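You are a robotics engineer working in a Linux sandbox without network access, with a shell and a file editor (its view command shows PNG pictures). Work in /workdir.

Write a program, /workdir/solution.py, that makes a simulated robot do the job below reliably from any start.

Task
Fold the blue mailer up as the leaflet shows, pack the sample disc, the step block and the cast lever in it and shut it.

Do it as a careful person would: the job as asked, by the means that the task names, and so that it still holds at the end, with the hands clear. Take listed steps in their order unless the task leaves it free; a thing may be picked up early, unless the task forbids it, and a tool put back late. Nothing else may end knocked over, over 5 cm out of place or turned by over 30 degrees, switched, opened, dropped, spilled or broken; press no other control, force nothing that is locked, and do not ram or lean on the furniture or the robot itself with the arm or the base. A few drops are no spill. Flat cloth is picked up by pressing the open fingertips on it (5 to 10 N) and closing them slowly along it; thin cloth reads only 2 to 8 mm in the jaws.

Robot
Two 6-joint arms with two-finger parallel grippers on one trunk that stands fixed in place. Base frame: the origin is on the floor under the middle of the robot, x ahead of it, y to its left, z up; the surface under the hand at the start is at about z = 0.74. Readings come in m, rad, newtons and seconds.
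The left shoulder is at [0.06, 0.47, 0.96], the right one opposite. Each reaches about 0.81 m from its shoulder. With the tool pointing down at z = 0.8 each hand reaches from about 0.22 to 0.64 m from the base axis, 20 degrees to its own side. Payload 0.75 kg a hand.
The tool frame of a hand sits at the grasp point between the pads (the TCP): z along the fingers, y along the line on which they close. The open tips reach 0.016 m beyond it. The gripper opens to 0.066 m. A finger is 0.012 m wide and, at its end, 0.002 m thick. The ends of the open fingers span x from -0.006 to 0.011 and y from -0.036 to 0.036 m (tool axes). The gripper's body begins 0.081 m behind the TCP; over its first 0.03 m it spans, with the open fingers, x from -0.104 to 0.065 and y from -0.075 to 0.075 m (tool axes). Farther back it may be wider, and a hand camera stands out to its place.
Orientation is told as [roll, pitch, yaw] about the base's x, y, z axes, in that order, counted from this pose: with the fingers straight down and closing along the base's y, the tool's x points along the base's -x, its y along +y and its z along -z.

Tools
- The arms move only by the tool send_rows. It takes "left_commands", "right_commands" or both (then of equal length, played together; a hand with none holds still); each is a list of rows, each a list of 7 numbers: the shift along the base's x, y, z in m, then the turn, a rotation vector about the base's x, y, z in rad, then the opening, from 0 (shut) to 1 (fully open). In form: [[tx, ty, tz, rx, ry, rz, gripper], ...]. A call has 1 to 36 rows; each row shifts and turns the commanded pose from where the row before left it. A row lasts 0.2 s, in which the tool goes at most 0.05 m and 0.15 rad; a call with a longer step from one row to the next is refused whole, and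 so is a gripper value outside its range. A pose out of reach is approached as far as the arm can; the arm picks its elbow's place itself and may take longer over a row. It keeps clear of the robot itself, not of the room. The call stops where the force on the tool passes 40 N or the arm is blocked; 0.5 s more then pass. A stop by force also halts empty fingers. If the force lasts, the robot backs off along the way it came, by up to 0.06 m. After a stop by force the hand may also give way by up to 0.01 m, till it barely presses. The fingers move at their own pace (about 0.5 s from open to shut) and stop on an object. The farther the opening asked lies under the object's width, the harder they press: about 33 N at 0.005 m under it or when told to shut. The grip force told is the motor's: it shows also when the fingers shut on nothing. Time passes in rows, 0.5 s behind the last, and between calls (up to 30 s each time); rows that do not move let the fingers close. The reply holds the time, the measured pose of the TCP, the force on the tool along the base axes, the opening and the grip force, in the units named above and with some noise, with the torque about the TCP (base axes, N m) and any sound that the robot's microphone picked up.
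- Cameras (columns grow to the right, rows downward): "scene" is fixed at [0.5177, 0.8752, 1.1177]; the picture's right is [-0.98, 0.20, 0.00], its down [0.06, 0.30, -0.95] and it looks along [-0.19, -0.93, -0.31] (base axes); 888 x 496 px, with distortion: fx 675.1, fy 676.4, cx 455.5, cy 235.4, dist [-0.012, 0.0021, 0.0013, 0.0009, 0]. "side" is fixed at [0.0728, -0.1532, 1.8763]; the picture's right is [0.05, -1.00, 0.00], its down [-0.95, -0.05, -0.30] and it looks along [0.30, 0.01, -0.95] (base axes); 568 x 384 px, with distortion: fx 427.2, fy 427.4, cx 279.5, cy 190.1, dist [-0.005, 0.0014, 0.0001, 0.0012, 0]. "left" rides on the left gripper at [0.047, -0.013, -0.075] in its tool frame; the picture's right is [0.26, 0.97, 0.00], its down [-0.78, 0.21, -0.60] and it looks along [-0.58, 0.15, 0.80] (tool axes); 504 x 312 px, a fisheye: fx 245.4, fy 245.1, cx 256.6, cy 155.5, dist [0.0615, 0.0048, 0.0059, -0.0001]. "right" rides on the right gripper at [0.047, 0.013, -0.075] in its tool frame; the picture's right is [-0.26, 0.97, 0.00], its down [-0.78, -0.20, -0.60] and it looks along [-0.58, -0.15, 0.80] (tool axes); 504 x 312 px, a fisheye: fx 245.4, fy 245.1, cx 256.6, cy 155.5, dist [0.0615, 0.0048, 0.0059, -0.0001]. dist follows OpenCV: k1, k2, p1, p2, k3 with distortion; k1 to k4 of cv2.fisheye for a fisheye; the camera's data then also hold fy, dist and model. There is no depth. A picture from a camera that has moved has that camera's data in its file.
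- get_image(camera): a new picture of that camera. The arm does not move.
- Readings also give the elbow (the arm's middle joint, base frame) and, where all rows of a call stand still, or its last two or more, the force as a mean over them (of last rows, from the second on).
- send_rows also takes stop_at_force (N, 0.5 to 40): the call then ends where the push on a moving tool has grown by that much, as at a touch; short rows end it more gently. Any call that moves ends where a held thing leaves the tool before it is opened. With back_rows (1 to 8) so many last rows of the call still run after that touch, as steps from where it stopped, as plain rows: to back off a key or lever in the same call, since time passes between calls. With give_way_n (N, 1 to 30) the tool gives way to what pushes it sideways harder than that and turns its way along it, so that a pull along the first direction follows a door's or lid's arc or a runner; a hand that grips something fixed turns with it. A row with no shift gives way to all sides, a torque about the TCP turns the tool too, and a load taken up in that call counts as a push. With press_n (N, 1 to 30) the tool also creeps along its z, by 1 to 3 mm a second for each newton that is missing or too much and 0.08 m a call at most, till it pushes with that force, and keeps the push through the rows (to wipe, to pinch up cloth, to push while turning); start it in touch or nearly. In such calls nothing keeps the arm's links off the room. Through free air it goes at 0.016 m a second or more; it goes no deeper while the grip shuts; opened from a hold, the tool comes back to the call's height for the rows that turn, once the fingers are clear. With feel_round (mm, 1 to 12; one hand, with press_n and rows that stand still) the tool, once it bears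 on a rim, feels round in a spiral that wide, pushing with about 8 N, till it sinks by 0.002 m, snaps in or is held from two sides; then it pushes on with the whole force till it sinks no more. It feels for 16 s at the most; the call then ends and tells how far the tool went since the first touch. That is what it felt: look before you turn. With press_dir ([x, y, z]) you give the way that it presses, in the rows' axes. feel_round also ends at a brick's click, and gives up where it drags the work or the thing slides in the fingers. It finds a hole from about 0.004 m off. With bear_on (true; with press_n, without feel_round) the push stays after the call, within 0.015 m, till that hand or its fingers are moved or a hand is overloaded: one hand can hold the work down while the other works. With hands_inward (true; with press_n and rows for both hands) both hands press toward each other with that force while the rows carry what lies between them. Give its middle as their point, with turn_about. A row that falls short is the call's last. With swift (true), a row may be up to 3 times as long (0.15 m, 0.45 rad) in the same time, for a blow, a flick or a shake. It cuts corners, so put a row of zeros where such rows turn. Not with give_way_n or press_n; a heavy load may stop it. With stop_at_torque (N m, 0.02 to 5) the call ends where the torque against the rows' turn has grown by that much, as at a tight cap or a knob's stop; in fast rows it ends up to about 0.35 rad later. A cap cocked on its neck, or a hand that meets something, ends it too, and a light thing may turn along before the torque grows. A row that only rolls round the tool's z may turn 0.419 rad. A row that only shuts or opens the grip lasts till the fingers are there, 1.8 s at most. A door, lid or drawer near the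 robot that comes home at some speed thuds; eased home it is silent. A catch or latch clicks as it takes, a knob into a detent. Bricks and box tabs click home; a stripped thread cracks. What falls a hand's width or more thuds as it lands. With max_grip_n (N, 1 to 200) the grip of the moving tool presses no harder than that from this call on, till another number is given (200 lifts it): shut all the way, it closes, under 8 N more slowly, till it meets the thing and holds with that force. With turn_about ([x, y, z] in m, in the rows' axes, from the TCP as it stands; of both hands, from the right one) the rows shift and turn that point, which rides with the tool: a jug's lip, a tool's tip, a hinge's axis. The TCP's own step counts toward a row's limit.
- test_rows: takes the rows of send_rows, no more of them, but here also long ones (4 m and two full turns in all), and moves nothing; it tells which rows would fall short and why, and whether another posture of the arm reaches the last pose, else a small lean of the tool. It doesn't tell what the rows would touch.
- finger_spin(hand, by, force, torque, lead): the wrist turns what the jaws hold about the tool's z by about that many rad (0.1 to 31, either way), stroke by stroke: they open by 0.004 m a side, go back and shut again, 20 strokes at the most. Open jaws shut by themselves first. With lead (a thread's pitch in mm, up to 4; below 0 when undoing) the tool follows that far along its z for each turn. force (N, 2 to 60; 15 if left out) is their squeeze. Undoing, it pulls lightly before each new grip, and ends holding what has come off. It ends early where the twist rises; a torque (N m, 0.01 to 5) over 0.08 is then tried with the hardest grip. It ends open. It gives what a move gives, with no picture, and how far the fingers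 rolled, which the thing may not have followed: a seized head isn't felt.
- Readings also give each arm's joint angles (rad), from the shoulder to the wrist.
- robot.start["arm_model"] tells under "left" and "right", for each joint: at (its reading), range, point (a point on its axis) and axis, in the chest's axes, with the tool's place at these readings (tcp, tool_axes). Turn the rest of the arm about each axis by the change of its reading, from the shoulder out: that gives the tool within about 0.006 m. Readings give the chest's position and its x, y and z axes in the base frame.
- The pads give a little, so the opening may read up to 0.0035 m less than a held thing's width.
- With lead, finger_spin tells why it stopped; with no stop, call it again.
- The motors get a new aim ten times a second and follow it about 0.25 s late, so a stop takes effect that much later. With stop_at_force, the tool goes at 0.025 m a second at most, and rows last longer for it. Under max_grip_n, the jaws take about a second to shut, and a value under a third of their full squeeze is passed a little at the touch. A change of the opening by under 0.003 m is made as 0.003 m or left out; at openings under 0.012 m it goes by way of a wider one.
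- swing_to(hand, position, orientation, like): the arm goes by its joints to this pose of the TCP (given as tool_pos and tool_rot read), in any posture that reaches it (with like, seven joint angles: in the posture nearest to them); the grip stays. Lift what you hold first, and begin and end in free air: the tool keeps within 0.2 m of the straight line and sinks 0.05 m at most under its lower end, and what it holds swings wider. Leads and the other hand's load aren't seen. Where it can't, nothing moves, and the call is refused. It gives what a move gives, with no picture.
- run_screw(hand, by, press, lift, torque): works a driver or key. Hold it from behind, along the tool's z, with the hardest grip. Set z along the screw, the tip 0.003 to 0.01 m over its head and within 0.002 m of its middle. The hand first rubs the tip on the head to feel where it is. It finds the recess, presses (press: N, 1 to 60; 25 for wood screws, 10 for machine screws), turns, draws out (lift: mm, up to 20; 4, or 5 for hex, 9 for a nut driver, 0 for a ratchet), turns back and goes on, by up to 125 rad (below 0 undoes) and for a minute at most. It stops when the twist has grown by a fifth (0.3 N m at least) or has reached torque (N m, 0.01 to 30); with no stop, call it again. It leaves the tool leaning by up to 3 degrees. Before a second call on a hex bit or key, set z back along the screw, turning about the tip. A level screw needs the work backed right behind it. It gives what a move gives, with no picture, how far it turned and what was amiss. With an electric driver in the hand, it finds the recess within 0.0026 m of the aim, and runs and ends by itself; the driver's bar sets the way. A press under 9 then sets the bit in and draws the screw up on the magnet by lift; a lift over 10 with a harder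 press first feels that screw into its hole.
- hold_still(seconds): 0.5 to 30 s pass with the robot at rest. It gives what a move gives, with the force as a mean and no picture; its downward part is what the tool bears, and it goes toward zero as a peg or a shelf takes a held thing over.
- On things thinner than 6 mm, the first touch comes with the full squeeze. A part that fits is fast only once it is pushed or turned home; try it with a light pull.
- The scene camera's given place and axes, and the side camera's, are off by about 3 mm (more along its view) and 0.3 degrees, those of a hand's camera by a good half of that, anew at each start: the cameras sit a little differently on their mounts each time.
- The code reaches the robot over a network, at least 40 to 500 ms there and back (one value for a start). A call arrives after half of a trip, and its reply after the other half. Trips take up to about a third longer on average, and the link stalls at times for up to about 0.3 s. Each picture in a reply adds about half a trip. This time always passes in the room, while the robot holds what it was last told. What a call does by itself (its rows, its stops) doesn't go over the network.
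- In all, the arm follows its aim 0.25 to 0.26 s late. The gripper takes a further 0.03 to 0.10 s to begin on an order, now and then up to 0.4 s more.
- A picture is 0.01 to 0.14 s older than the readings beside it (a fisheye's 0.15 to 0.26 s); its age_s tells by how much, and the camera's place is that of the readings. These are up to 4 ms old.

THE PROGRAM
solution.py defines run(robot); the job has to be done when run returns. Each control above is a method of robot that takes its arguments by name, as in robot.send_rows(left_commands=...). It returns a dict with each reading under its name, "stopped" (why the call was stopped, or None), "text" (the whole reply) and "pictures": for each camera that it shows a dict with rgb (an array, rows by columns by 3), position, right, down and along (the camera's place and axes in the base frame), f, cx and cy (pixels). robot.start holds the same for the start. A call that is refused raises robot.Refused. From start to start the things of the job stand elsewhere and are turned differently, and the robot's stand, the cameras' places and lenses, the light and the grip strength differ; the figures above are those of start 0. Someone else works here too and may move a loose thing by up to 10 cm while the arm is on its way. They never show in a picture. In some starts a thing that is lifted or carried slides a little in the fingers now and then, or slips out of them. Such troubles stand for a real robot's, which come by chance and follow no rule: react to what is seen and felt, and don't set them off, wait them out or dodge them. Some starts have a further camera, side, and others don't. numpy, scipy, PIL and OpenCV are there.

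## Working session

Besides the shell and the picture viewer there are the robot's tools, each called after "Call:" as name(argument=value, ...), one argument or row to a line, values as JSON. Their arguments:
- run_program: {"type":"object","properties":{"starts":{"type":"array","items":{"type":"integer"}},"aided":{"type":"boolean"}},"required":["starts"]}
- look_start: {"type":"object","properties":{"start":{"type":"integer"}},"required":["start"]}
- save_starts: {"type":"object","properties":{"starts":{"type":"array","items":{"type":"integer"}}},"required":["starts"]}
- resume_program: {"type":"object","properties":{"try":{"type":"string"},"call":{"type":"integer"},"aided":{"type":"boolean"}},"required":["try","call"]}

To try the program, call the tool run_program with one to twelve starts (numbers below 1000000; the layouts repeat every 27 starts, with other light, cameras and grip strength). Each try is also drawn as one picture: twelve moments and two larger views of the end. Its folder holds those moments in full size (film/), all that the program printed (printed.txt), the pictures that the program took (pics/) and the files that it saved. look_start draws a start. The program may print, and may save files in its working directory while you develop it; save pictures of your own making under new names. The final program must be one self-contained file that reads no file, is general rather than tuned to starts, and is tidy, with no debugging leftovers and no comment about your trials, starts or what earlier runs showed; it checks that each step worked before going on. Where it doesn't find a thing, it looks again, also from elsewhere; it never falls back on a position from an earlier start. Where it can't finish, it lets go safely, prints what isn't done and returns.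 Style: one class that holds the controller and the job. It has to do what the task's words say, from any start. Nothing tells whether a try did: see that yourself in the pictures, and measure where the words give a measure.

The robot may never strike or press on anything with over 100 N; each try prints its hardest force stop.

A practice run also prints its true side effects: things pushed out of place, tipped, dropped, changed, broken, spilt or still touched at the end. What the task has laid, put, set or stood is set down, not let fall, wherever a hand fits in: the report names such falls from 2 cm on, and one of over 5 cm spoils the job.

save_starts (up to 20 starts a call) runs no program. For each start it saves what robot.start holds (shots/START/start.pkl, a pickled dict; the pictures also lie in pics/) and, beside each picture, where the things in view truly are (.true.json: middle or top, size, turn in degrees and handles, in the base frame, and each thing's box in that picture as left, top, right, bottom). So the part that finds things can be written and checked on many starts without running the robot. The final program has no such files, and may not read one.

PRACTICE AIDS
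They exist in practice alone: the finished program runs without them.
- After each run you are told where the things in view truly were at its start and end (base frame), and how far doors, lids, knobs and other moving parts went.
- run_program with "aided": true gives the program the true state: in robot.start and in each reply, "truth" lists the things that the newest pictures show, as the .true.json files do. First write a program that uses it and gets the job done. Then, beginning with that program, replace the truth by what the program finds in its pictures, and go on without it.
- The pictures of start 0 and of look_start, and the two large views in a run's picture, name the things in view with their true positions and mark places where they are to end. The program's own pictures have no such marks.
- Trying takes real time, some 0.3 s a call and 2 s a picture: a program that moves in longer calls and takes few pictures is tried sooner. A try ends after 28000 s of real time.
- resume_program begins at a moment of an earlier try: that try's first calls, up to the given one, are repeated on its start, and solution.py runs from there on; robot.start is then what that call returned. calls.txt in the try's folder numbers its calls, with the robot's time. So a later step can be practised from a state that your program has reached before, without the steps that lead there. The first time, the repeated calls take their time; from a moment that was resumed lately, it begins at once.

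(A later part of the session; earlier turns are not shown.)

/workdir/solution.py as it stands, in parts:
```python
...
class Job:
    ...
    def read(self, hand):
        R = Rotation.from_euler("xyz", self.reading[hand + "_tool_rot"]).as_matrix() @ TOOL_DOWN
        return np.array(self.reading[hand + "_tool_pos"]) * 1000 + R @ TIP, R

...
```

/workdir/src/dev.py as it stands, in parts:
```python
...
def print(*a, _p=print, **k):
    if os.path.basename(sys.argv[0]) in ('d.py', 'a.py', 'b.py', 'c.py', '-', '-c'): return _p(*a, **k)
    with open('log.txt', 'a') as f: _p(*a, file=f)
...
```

Call:
run_program(
  starts=[5034,5036,5037,5039,5040,5042],
)

```text
start 5034: the program ran to its end; ended at 1135 s after 673 calls; force stops 0; side effects: none; picture: runs/134_start5034/film.png
truly, at the start (base frame, m): blue mailer middle [0.312, 0.064, 0.741], turned -72.0 degrees; sample disc middle [0.397, 0.265, 0.748], turned -144.0 degrees; blue mailer inside top [0.316, 0.065, 0.743], turned -72.0 degrees; step block middle [0.437, 0.393, 0.748], turned -16.0 degrees; cast lever middle [0.442, -0.198, 0.748], turned 37.0 degrees; blue mailer right outer wall middle [0.354, -0.063, 0.741], turned to 0.0 degrees (shut 90.0, open 0.0); blue mailer right wall top middle [0.366, -0.098, 0.741], turned to 0.0 degrees (shut 90.0, open 0.0); blue mailer right inner wall middle [0.378, -0.134, 0.741], turned to 0.0 degrees (shut 90.0, open 0.0); blue mailer right front ear middle [0.261, -0.083, 0.741], turned to -0.0 degrees (shut 90.0, open 0.0); blue mailer right back ear middle [0.441, -0.023, 0.741], turned to 0.0 degrees (shut 90.0, open 0.0); blue mailer left back ear middle [0.363, 0.21, 0.741], turned to 0.0 degrees (shut 90.0, open 0.0); blue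 mailer left lid wing middle [0.458, 0.231, 0.741], turned to 0.0 degrees (shut 90.0, open 0.0); blue mailer front wall middle [0.221, 0.033, 0.741], turned to 0.0 degrees (shut 90.0, open 0.0); blue mailer back wall middle [0.403, 0.094, 0.741], turned to -0.0 degrees (shut 90.0, open 0.0); blue mailer left inner wall middle [0.246, 0.261, 0.741], turned to 0.0 degrees (shut 90.0, open 0.0); blue mailer left wall top middle [0.258, 0.226, 0.741], turned to 0.0 degrees (shut 90.0, open 0.0)
truly, at the end (base frame, m): blue mailer middle [0.327, -0.05, 0.741], turned -77.0 degrees; sample disc middle [0.315, -0.053, 0.751], turned 2.0 degrees; blue mailer inside top [0.331, -0.049, 0.743], turned -77.0 degrees; step block middle [0.329, -0.001, 0.751], turned -168.0 degrees; cast lever middle [0.346, -0.095, 0.751], turned -165.0 degrees; blue mailer right wall top middle [0.349, -0.143, 0.811], turned to 81.8 degrees (shut 90.0, open 0.0); blue mailer right front ear middle [0.316, -0.15, 0.775], turned to 89.6 degrees (shut 90.0, open 0.0); blue mailer right outer wall middle [0.35, -0.146, 0.776], turned to 89.7 degrees (shut 90.0, open 0.0); blue mailer right inner wall middle [0.348, -0.139, 0.777], turned to 97.6 degrees (shut 90.0, open 0.0); blue mailer right lid wing middle [0.347, -0.131, 0.783], turned to 97.7 degrees (shut 90.0, open 0.0); blue mailer right back ear middle [0.382, -0.135, 0.774], turned to 89.6 degrees (shut 90.0, open 0.0); blue mailer lid middle [0.328, -0.05, 0.808], turned to 91.1 degrees (shut 90.0, open 0.0); blue mailer front wall middle [0.267, -0.064, 0.776], turned to 89.3 degrees (shut 90.0, open 0.0); blue mailer tuck flap middle [0.27, -0.063, 0.775], turned to 88.5 degrees (shut 90.0, open 0.0); blue mailer left wall top middle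 [0.306, 0.043, 0.811], turned to 80.6 degrees (shut 90.0, open 0.0); leaflet middle [0.652, -0.304, 0.873], turned -94.0 degrees
truly, parts that move: blue mailer right outer wall turns from 90 (shut) to 0 (open) degrees: 0 at the start, 0 to 90.3 on the way, 89.7 at the end; blue mailer right wall top turns from 90 (shut) to 0 (open) degrees: 0 at the start, 0 to 98.8 on the way, 81.8 at the end; blue mailer right inner wall turns from 90 (shut) to 0 (open) degrees: 0 at the start, -0.1 to 101.6 on the way, 97.6 at the end; blue mailer right front ear turns from 90 (shut) to 0 (open) degrees: -0 at the start, -73.6 to 161 on the way, 89.6 at the end; blue mailer right back ear turns from 90 (shut) to 0 (open) degrees: 0 at the start, -77.3 to 155.6 on the way, 89.6 at the end; blue mailer left back ear turns from 90 (shut) to 0 (open) degrees: 0 at the start, -77.3 to 155.7 on the way, 89.6 at the end; blue mailer left lid wing turns from 90 (shut) to 0 (open) degrees: 0 at the start, 0 to 167.9 on the way, 96.4 at the end; blue mailer front wall turns from 90 (shut) to 0 (open) degrees: 0 at the start, 0 to 159.7 on the way, 89.3 at the end

start 5036: the program ran to its end; ended at 1379 s after 691 calls; force stops 0; side effects: none; picture: runs/134_start5036/film.png
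truly, at the start (base frame, m): blue mailer middle [0.286, 0.089, 0.741], turned -104.0 degrees; sample disc middle [0.622, 0.295, 0.748], turned 176.0 degrees; blue mailer inside top [0.29, 0.088, 0.743], turned -104.0 degrees; step block middle [0.438, 0.291, 0.748], turned 121.0 degrees; cast lever middle [0.495, -0.226, 0.748], turned 48.0 degrees; blue mailer left inner wall middle [0.336, 0.291, 0.741], turned to 0.0 degrees (shut 90.0, open 0.0); blue mailer left wall top middle [0.327, 0.255, 0.741], turned to 0.0 degrees (shut 90.0, open 0.0); blue mailer right back ear middle [0.349, -0.052, 0.741], turned to 0.0 degrees (shut 90.0, open 0.0); blue mailer left back ear middle [0.407, 0.186, 0.741], turned to 0.0 degrees (shut 90.0, open 0.0); blue mailer left outer wall middle [0.318, 0.219, 0.741], turned to 0.0 degrees (shut 90.0, open 0.0); blue mailer right outer wall middle [0.254, -0.04, 0.741], turned to 0.0 degrees (shut 90.0, open 0.0); blue mailer right wall top middle [0.245, -0.077, 0.741], turned to 0.0 degrees (shut 90.0, open 0.0); blue mailer right lid wing middle [0.445, -0.066, 0.741], turned to 0.0 degrees (shut 90.0, open 0.0); blue mailer back wall middle [0.379, 0.066, 0.741], turned to -0.0 degrees (shut 90.0, open 0.0); blue mailer right inner wall middle [0.236, -0.113, 0.741], turned to 0.0 degrees (shut 90.0, open 0.0); blue mailer left lid wing middle [0.498, 0.153, 0.741], turned to 0.0 degrees (shut 90.0, open 0.0)
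truly, at the end (base frame, m): blue mailer middle [0.324, -0.061, 0.741], turned -74.0 degrees; sample disc middle [0.313, -0.064, 0.751], turned 72.0 degrees; blue mailer inside top [0.328, -0.06, 0.743], turned -74.0 degrees; step block middle [0.316, -0.012, 0.751], turned -164.0 degrees; cast lever middle [0.344, -0.106, 0.751], turned 15.0 degrees; blue mailer right wall top middle [0.351, -0.152, 0.811], turned to 80.8 degrees (shut 90.0, open 0.0); blue mailer right front ear middle [0.318, -0.162, 0.775], turned to 89.6 degrees (shut 90.0, open 0.0); blue mailer right outer wall middle [0.352, -0.155, 0.776], turned to 89.7 degrees (shut 90.0, open 0.0); blue mailer right inner wall middle [0.35, -0.149, 0.778], turned to 98.5 degrees (shut 90.0, open 0.0); blue mailer right back ear middle [0.383, -0.143, 0.774], turned to 89.6 degrees (shut 90.0, open 0.0); blue mailer lid middle [0.324, -0.061, 0.808], turned to 91.1 degrees (shut 90.0, open 0.0); blue mailer front wall middle [0.265, -0.078, 0.776], turned to 89.3 degrees (shut 90.0, open 0.0); blue mailer tuck flap middle [0.268, -0.077, 0.775], turned to 88.5 degrees (shut 90.0, open 0.0); blue mailer left wall top middle [0.298, 0.031, 0.811], turned to 81.8 degrees (shut 90.0, open 0.0); blue mailer left back ear middle [0.33, 0.04, 0.774], turned to 89.6 degrees (shut 90.0, open 0.0); blue mailer back wall middle [0.383, -0.044, 0.776], turned to 91.1 degrees (shut 90.0, open 0.0)
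truly, parts that move: blue mailer left inner wall turns from 90 (shut) to 0 (open) degrees: 0 at the start, -0.1 to 111.5 on the way, 97.5 at the end; blue mailer left wall top turns from 90 (shut) to 0 (open) degrees: 0 at the start, -0.1 to 98.6 on the way, 81.8 at the end; blue mailer right back ear turns from 90 (shut) to 0 (open) degrees: 0 at the start, -76.9 to 146.8 on the way, 89.6 at the end; blue mailer left back ear turns from 90 (shut) to 0 (open) degrees: 0 at the start, -76.9 to 150.3 on the way, 89.6 at the end; blue mailer left outer wall turns from 90 (shut) to 0 (open) degrees: 0 at the start, 0 to 90.3 on the way, 89.7 at the end; blue mailer right outer wall turns from 90 (shut) to 0 (open) degrees: 0 at the start, 0 to 90.3 on the way, 89.7 at the end; blue mailer right wall top turns from 90 (shut) to 0 (open) degrees: 0 at the start, 0 to 98.5 on the way, 80.8 at the end; blue mailer right lid wing turns from 90 (shut) to 0 (open) degrees: 0 at the start, 0 to 169.2 on the way, 97.1 at the end

start 5037: the program ran to its end; ended at 1392 s after 636 calls; force stops 0; side effects: none; picture: runs/134_start5037/film.png
truly, at the start (base frame, m): blue mailer middle [0.305, 0.068, 0.741], turned -83.0 degrees; sample disc middle [0.418, 0.257, 0.748], turned -85.0 degrees; blue mailer inside top [0.309, 0.068, 0.743], turned -83.0 degrees; step block middle [0.345, 0.446, 0.748], turned 37.0 degrees; cast lever middle [0.445, -0.285, 0.748], turned -106.0 degrees; blue mailer left back ear middle [0.384, 0.201, 0.741], turned to 0.0 degrees (shut 90.0, open 0.0); blue mailer left lid wing middle [0.48, 0.204, 0.741], turned to 0.0 degrees (shut 90.0, open 0.0); blue mailer right outer wall middle [0.322, -0.064, 0.741],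 turned to 0.0 degrees (shut 90.0, open 0.0); blue mailer left inner wall middle [0.279, 0.274, 0.741], turned to 0.0 degrees (shut 90.0, open 0.0); blue mailer right front ear middle [0.227, -0.066, 0.741], turned to -0.0 degrees (shut 90.0, open 0.0); blue mailer left wall top middle [0.284, 0.237, 0.741], turned to 0.0 degrees (shut 90.0, open 0.0); blue mailer right wall top middle [0.327, -0.102, 0.741], turned to 0.0 degrees (shut 90.0, open 0.0); blue mailer front wall middle [0.21, 0.056, 0.741], turned to 0.0 degrees (shut 90.0, open 0.0); blue mailer left outer wall middle [0.289, 0.2, 0.741], turned to 0.0 degrees (shut 90.0, open 0.0); blue mailer right back ear middle [0.415, -0.042, 0.741], turned to 0.0 degrees (shut 90.0, open 0.0); blue mailer right inner wall middle [0.332, -0.139, 0.741], turned to 0.0 degrees (shut 90.0, open 0.0)
truly, at the end (base frame, m): blue mailer middle [0.332, -0.057, 0.741], turned -75.0 degrees; sample disc middle [0.317, -0.06, 0.751], turned -146.0 degrees; blue mailer inside top [0.335, -0.056, 0.743], turned -75.0 degrees; step block middle [0.322, -0.01, 0.751], turned -164.0 degrees; cast lever middle [0.35, -0.107, 0.751], turned -166.0 degrees; blue mailer right wall top middle [0.357, -0.149, 0.811], turned to 81.7 degrees (shut 90.0, open 0.0); blue mailer right front ear middle [0.324, -0.158, 0.775], turned to 89.6 degrees (shut 90.0, open 0.0); blue mailer right outer wall middle [0.358, -0.152, 0.776], turned to 89.7 degrees (shut 90.0, open 0.0); blue mailer right inner wall middle [0.356, -0.145, 0.777], turned to 97.6 degrees (shut 90.0, open 0.0); blue mailer right back ear middle [0.389, -0.14, 0.774], turned to 89.6 degrees (shut 90.0, open 0.0); blue mailer lid middle [0.332, -0.057, 0.808], turned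 to 91.1 degrees (shut 90.0, open 0.0); blue mailer front wall middle [0.272, -0.073, 0.776], turned to 89.3 degrees (shut 90.0, open 0.0); blue mailer tuck flap middle [0.275, -0.072, 0.775], turned to 88.5 degrees (shut 90.0, open 0.0); blue mailer left wall top middle [0.307, 0.035, 0.811], turned to 82.2 degrees (shut 90.0, open 0.0); blue mailer left back ear middle [0.339, 0.044, 0.774], turned to 89.6 degrees (shut 90.0, open 0.0); blue mailer back wall middle [0.39, -0.041, 0.776], turned to 91.1 degrees (shut 90.0, open 0.0)
truly, parts that move: blue mailer left back ear turns from 90 (shut) to 0 (open) degrees: 0 at the start, -77 to 155.8 on the way, 89.6 at the end; blue mailer left lid wing turns from 90 (shut) to 0 (open) degrees: 0 at the start, 0 to 172 on the way, 96.7 at the end; blue mailer right outer wall turns from 90 (shut) to 0 (open) degrees: 0 at the start, -0.2 to 90.3 on the way, 89.7 at the end; blue mailer left inner wall turns from 90 (shut) to 0 (open) degrees: 0 at the start, -0.2 to 110.8 on the way, 97.1 at the end; blue mailer right front ear turns from 90 (shut) to 0 (open) degrees: -0 at the start, -70.9 to 158.5 on the way, 89.6 at the end; blue mailer left wall top turns from 90 (shut) to 0 (open) degrees: 0 at the start, -0.1 to 98.4 on the way, 82.2 at the end; blue mailer right wall top turns from 90 (shut) to 0 (open) degrees: 0 at the start, 0 to 98.3 on the way, 81.7 at the end; blue mailer front wall turns from 90 (shut) to 0 (open) degrees: 0 at the start, 0 to 158.9 on the way, 89.3 at the end

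start 5039: the program ran to its end; ended at 1622 s after 746 calls; force stops 0; side effects: none; picture: runs/134_start5039/film.png
truly, at the start (base frame, m): blue mailer middle [0.371, 0.184, 0.741], turned 172.0 degrees; sample disc middle [0.534, 0.424, 0.748], turned -26.0 degrees; blue mailer inside top [0.37, 0.18, 0.743], turned 172.0 degrees; step block middle [0.362, 0.446, 0.748], turned 69.0 degrees; cast lever middle [0.456, -0.304, 0.748], turned 80.0 degrees; blue mailer right lid wing middle [0.232, 0.011, 0.741], turned to 0.0 degrees (shut 90.0, open 0.0); blue mailer lid middle [0.344, -0.005, 0.741], turned to -0.0 degrees (shut 90.0, open 0.0); blue mailer right back ear middle [0.236, 0.107, 0.741], turned to 0.0 degrees (shut 90.0, open 0.0); blue mailer back wall middle [0.357, 0.088, 0.741], turned to -0.0 degrees (shut 90.0, open 0.0); blue mailer tuck flap middle [0.331, -0.095, 0.741], turned to -0.0 degrees (shut 90.0, open 0.0); blue mailer right outer wall middle [0.239, 0.202, 0.741], turned to -0.0 degrees (shut 90.0, open 0.0); blue mailer left lid wing middle [0.455, -0.021, 0.741], turned to 0.0 degrees (shut 90.0, open 0.0); blue mailer right wall top middle [0.201, 0.208, 0.741], turned to -0.0 degrees (shut 90.0, open 0.0); blue mailer left back ear middle [0.479, 0.073, 0.741], turned to 0.0 degrees (shut 90.0, open 0.0); blue mailer right inner wall middle [0.165, 0.213, 0.741], turned to -0.0 degrees (shut 90.0, open 0.0); blue mailer left outer wall middle [0.502, 0.165, 0.741], turned to 0.0 degrees (shut 90.0, open 0.0)
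truly, at the end (base frame, m): blue mailer middle [0.325, -0.056, 0.741], turned -76.0 degrees; sample disc middle [0.316, -0.06, 0.751], turned 19.0 degrees; step block middle [0.329, -0.007, 0.751], turned -167.0 degrees; cast lever middle [0.346, -0.103, 0.751], turned -165.0 degrees; blue mailer right wall top middle [0.348, -0.149, 0.811], turned to 81.7 degrees (shut 90.0, open 0.0); blue mailer right front ear middle [0.315, -0.157, 0.775], turned to 89.6 degrees (shut 90.0, open 0.0); blue mailer right outer wall middle [0.349, -0.152, 0.776], turned to 89.7 degrees (shut 90.0, open 0.0); blue mailer right inner wall middle [0.347, -0.145, 0.777], turned to 97.6 degrees (shut 90.0, open 0.0); blue mailer right lid wing middle [0.346, -0.137, 0.783], turned to 98.1 degrees (shut 90.0, open 0.0); blue mailer right back ear middle [0.38, -0.14, 0.774], turned to 89.6 degrees (shut 90.0, open 0.0); blue mailer lid middle [0.325, -0.056, 0.808], turned to 91.2 degrees (shut 90.0, open 0.0); blue mailer front wall middle [0.265, -0.071, 0.776], turned to 89.4 degrees (shut 90.0, open 0.0); blue mailer tuck flap middle [0.268, -0.071, 0.775], turned to 88.5 degrees (shut 90.0, open 0.0); blue mailer left wall top middle [0.301, 0.036, 0.811], turned to 83.3 degrees (shut 90.0, open 0.0); blue mailer left back ear middle [0.334, 0.044, 0.774], turned to 89.6 degrees (shut 90.0, open 0.0); blue mailer left outer wall middle [0.301, 0.039, 0.776], turned to 89.6 degrees (shut 90.0, open 0.0)
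truly, parts that move: blue mailer right lid wing turns from 90 (shut) to 0 (open) degrees: 0 at the start, 0 to 168.7 on the way, 98.1 at the end; blue mailer lid turns from 90 (shut) to 0 (open) degrees: -0 at the start, -45.4 to 91.3 on the way, 91.2 at the end; blue mailer right back ear turns from 90 (shut) to 0 (open) degrees: 0 at the start, -76.1 to 156.8 on the way, 89.6 at the end; blue mailer back wall turns from 90 (shut) to 0 (open) degrees: -0 at the start, -0 to 161.6 on the way, 91 at the end; blue mailer tuck flap turns from 90 (shut) to 0 (open) degrees: -0 at the start, -1.1 to 114.8 on the way, 88.5 at the end; blue mailer right outer wall turns from 90 (shut) to 0 (open) degrees: -0 at the start, -0 to 90.3 on the way, 89.7 at the end; blue mailer left lid wing turns from 90 (shut) to 0 (open) degrees: 0 at the start, 0 to 166.7 on the way, 96.9 at the end; blue mailer right wall top turns from 90 (shut) to 0 (open) degrees: -0 at the start, -0 to 98.7 on the way, 81.7 at the end
packing the parts: stopped in row 2 (right hand): the held thing left the tool; the commanded pose is now the measured one
packing the parts: stopped in row 36 (right hand): the held thing left the tool; the commanded pose is now the measured one

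start 5040: the program ran to its end; ended at 1307 s after 744 calls; force stops 0; side effects: none; picture: runs/134_start5040/film.png
truly, at the start (base frame, m): blue mailer middle [0.246, -0.04, 0.741], turned -83.0 degrees; sample disc middle [0.382, 0.257, 0.748], turned 67.0 degrees; blue mailer inside top [0.25, -0.039, 0.743], turned -83.0 degrees; step block middle [0.394, 0.407, 0.748], turned -105.0 degrees; cast lever middle [0.532, -0.318, 0.748], turned 172.0 degrees; blue mailer left back ear middle [0.325, 0.093, 0.741], turned to 0.0 degrees (shut 90.0, open 0.0); blue mailer left inner wall middle [0.221, 0.167, 0.741], turned to 0.0 degrees (shut 90.0, open 0.0); blue mailer left lid wing middle [0.422, 0.095, 0.741], turned to 0.0 degrees (shut 90.0, open 0.0); blue mailer left wall top middle [0.225, 0.13, 0.741], turned to 0.0 degrees (shut 90.0, open 0.0); blue mailer left outer wall middle [0.23, 0.092, 0.741], turned to 0.0 degrees (shut 90.0, open 0.0); blue mailer back wall middle [0.342, -0.028, 0.741], turned to -0.0 degrees (shut 90.0, open 0.0); blue mailer right outer wall middle [0.263, -0.172, 0.741], turned to 0.0 degrees (shut 90.0, open 0.0); blue mailer right back ear middle [0.355, -0.15, 0.741], turned to 0.0 degrees (shut 90.0, open 0.0); blue mailer front wall middle [0.151, -0.052, 0.741], turned to 0.0 degrees (shut 90.0, open 0.0); blue mailer right wall top middle [0.267, -0.209, 0.741], turned to 0.0 degrees (shut 90.0, open 0.0); blue mailer right front ear middle [0.167, -0.173, 0.741], turned to -0.0 degrees (shut 90.0, open 0.0)
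truly, at the end (base frame, m): blue mailer middle [0.318, -0.062, 0.741], turned -75.0 degrees; sample disc middle [0.303, -0.066, 0.751], turned 20.0 degrees; blue mailer inside top [0.322, -0.061, 0.743], turned -75.0 degrees; step block middle [0.308, -0.015, 0.751], turned 16.0 degrees; cast lever middle [0.339, -0.11, 0.751], turned -165.0 degrees; blue mailer right wall top middle [0.343, -0.154, 0.811], turned to 81.1 degrees (shut 90.0, open 0.0); blue mailer right front ear middle [0.31, -0.163, 0.775], turned to 89.6 degrees (shut 90.0, open 0.0); blue mailer right outer wall middle [0.344, -0.157, 0.776], turned to 89.7 degrees (shut 90.0, open 0.0); blue mailer right inner wall middle [0.342, -0.15, 0.778], turned to 98.2 degrees (shut 90.0, open 0.0); blue mailer right lid wing middle [0.341, -0.143, 0.783], turned to 97.2 degrees (shut 90.0, open 0.0); blue mailer lid middle [0.318, -0.062, 0.808], turned to 91.2 degrees (shut 90.0, open 0.0); blue mailer front wall middle [0.258, -0.079, 0.776], turned to 89.4 degrees (shut 90.0, open 0.0); blue mailer tuck flap middle [0.261, -0.078, 0.775], turned to 88.4 degrees (shut 90.0, open 0.0); blue mailer left wall top middle [0.292, 0.029, 0.811], turned to 81.8 degrees (shut 90.0, open 0.0); blue mailer back wall middle [0.377, -0.046, 0.776], turned to 91.0 degrees (shut 90.0, open 0.0); blue mailer left back ear middle [0.325, 0.038, 0.774], turned to 89.6 degrees (shut 90.0, open 0.0)
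truly, parts that move: blue mailer left back ear turns from 90 (shut) to 0 (open) degrees: 0 at the start, -77.6 to 152.2 on the way, 89.6 at the end; blue mailer left inner wall turns from 90 (shut) to 0 (open) degrees: 0 at the start, 0 to 111.6 on the way, 97.6 at the end; blue mailer left lid wing turns from 90 (shut) to 0 (open) degrees: 0 at the start, 0 to 170.3 on the way, 98.6 at the end; blue mailer left wall top turns from 90 (shut) to 0 (open) degrees: 0 at the start, 0 to 98.6 on the way, 81.8 at the end; blue mailer left outer wall turns from 90 (shut) to 0 (open) degrees: 0 at the start, 0 to 90.3 on the way, 89.7 at the end; blue mailer back wall turns from 90 (shut) to 0 (open) degrees: -0 at the start, -0.1 to 162.1 on the way, 91 at the end; blue mailer right outer wall turns from 90 (shut) to 0 (open) degrees: 0 at the start, 0 to 90.3 on the way, 89.7 at the end; blue mailer right back ear turns from 90 (shut) to 0 (open) degrees: 0 at the start, -77.6 to 151.5 on the way, 89.6 at the end
clearing the table: stopped in row 1 (right hand): the held thing left the tool; the commanded pose is now the measured one

start 5042: the program ran to its end; ended at 1301 s after 756 calls; force stops 2, the hardest at 40 N; side effects: none; picture: runs/134_start5042/film.png
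truly, at the start (base frame, m): blue mailer middle [0.325, 0.051, 0.741], turned -93.0 degrees; sample disc middle [0.596, 0.25, 0.748], turned -76.0 degrees; blue mailer inside top [0.329, 0.051, 0.743], turned -93.0 degrees; step block middle [0.46, 0.274, 0.748], turned 102.0 degrees; cast lever middle [0.391, -0.224, 0.748], turned -147.0 degrees; blue mailer right outer wall middle [0.318, -0.082, 0.741], turned to 0.0 degrees (shut 90.0, open 0.0); blue mailer right wall top middle [0.316, -0.12, 0.741], turned to 0.0 degrees (shut 90.0, open 0.0); blue mailer right back ear middle [0.413, -0.076, 0.741], turned to 0.0 degrees (shut 90.0, open 0.0); blue mailer right inner wall middle [0.314, -0.157, 0.741], turned to 0.0 degrees (shut 90.0, open 0.0); blue mailer right front ear middle [0.224, -0.067, 0.741], turned to -0.0 degrees (shut 90.0, open 0.0); blue mailer back wall middle [0.421, 0.046, 0.741], turned to -0.0 degrees (shut 90.0, open 0.0); blue mailer left wall top middle [0.333, 0.221, 0.741], turned to 0.0 degrees (shut 90.0, open 0.0); blue mailer left inner wall middle [0.335, 0.259, 0.741], turned to 0.0 degrees (shut 90.0, open 0.0); blue mailer left outer wall middle [0.331, 0.184, 0.741], turned to 0.0 degrees (shut 90.0, open 0.0); blue mailer right lid wing middle [0.51, -0.072, 0.741], turned to 0.0 degrees (shut 90.0, open 0.0); blue mailer front wall middle [0.229, 0.056, 0.741], turned to 0.0 degrees (shut 90.0, open 0.0)
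truly, at the end (base frame, m): blue mailer middle [0.331, -0.058, 0.741], turned -75.0 degrees; sample disc middle [0.317, -0.061, 0.751], turned -32.0 degrees; blue mailer inside top [0.335, -0.057, 0.743], turned -75.0 degrees; step block middle [0.326, -0.01, 0.751], turned -164.0 degrees; cast lever middle [0.348, -0.107, 0.751], turned 12.0 degrees; blue mailer right wall top middle [0.355, -0.15, 0.811], turned to 79.8 degrees (shut 90.0, open 0.0); blue mailer right front ear middle [0.321, -0.158, 0.775], turned to 89.6 degrees (shut 90.0, open 0.0); blue mailer right outer wall middle [0.355, -0.153, 0.776], turned to 89.7 degrees (shut 90.0, open 0.0); blue mailer right inner wall middle [0.354, -0.146, 0.778], turned to 99.5 degrees (shut 90.0, open 0.0); blue mailer right lid wing middle [0.352, -0.138, 0.783], turned to 98.3 degrees (shut 90.0, open 0.0); blue mailer right back ear middle [0.387, -0.141, 0.774], turned to 89.6 degrees (shut 90.0, open 0.0); blue mailer lid middle [0.331, -0.058, 0.808], turned to 91.1 degrees (shut 90.0, open 0.0); blue mailer front wall middle [0.271, -0.073, 0.776], turned to 89.3 degrees (shut 90.0, open 0.0); blue mailer tuck flap middle [0.274, -0.072, 0.775], turned to 88.5 degrees (shut 90.0, open 0.0); blue mailer left wall top middle [0.307, 0.035, 0.811], turned to 81.1 degrees (shut 90.0, open 0.0); blue mailer left back ear middle [0.339, 0.043, 0.774], turned to 89.6 degrees (shut 90.0, open 0.0)
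truly, parts that move: blue mailer right outer wall turns from 90 (shut) to 0 (open) degrees: 0 at the start, 0 to 90.3 on the way, 89.7 at the end; blue mailer right wall top turns from 90 (shut) to 0 (open) degrees: 0 at the start, 0 to 98.3 on the way, 79.8 at the end; blue mailer right back ear turns from 90 (shut) to 0 (open) degrees: 0 at the start, -77.5 to 146 on the way, 89.6 at the end; blue mailer right inner wall turns from 90 (shut) to 0 (open) degrees: 0 at the start, -0.1 to 111.1 on the way, 99.5 at the end; blue mailer right front ear turns from 90 (shut) to 0 (open) degrees: -0 at the start, -74.3 to 149.5 on the way, 89.6 at the end; blue mailer back wall turns from 90 (shut) to 0 (open) degrees: -0 at the start, -0.1 to 162 on the way, 91.1 at the end; blue mailer left wall top turns from 90 (shut) to 0 (open) degrees: 0 at the start, -0.1 to 98.5 on the way, 81.1 at the end; blue mailer left inner wall turns from 90 (shut) to 0 (open) degrees: 0 at the start, 0 to 110.8 on the way, 98.2 at the end
raising the front wall: stopped in row 5 (left hand): the force on the tool passed its limit at 40 N (the readings are from after the stop); the commanded pose is now the measured one
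raising the front wall: stopped in row 5 (left hand): the force on the tool passed its limit at 40 N (the readings are from after the stop); the commanded pose is now the measured one
```

```bash
cd /workdir && cmp solution.py /tmp/final_v4.py && echo identical && python3 -c "import ast;t=ast.parse(open('solution.py').read());print([ (type(n).__name__, getattr(n,'name','')) for n in t.body if isinstance(n,(ast.ClassDef,ast.FunctionDef))])" && wc -l solution.py && grep -nE "truth|open\(|imwrite|imread|pickle|np\.load|np\.save" solution.py; ls
```

```text
identical
[('FunctionDef', 'sin'), ('FunctionDef', 'cos'), ('FunctionDef', 'heading'), ('FunctionDef', 'wrap'), ('FunctionDef', 'unit'), ('FunctionDef', 'turn'), ('FunctionDef', 'turn_of'), ('FunctionDef', 'hand_pose'), ('FunctionDef', 'changed'), ('FunctionDef', 'rows_for'), ('FunctionDef', 'attitude'), ('FunctionDef', 'pose_of'), ('FunctionDef', 'shoulder_of'), ('FunctionDef', 'joint_axes'), ('FunctionDef', 'arm_span'), ('FunctionDef', 'unwound'), ('FunctionDef', 'true_frame'), ('FunctionDef', 'read_frame'), ('FunctionDef', 'white_balance'), ('FunctionDef', 'make_camera'), ('FunctionDef', 'shifted'), ('FunctionDef', 'project'), ('FunctionDef', 'rays'), ('FunctionDef', 'sample'), ('FunctionDef', 'mailer_panels'), ('FunctionDef', 'edge_samples'), ('FunctionDef', 'panel_frames'), ('FunctionDef', 'first_hit'), ('FunctionDef', 'visible_edges'), ('FunctionDef', 'ear_angle'), ('FunctionDef', 'edge_offsets'), ('FunctionDef', 'fit_mailer'), ('FunctionDef', 'overlap'), ('FunctionDef', 'scan_mailer'), ('FunctionDef', 'table_map'), ('FunctionDef', 'search_blank'), ('FunctionDef', 'part_votes'), ('FunctionDef', 'search_parts'), ('ClassDef', 'Trouble'), ('ClassDef', 'Job'), ('FunctionDef', 'run')]
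1592 solution.py
__pycache__
dev
f.sh
final.sh
full.sh
l.sh
mk.sh
mont.py
p.sh
pics
runs
s.sh
shots
solution.py
src
src_bak1
src_bak10
src_bak2
src_bak3
src_bak4
src_bak5
src_bak6
src_bak7
src_bak8
src_bak9
start0
t1.py
v
```

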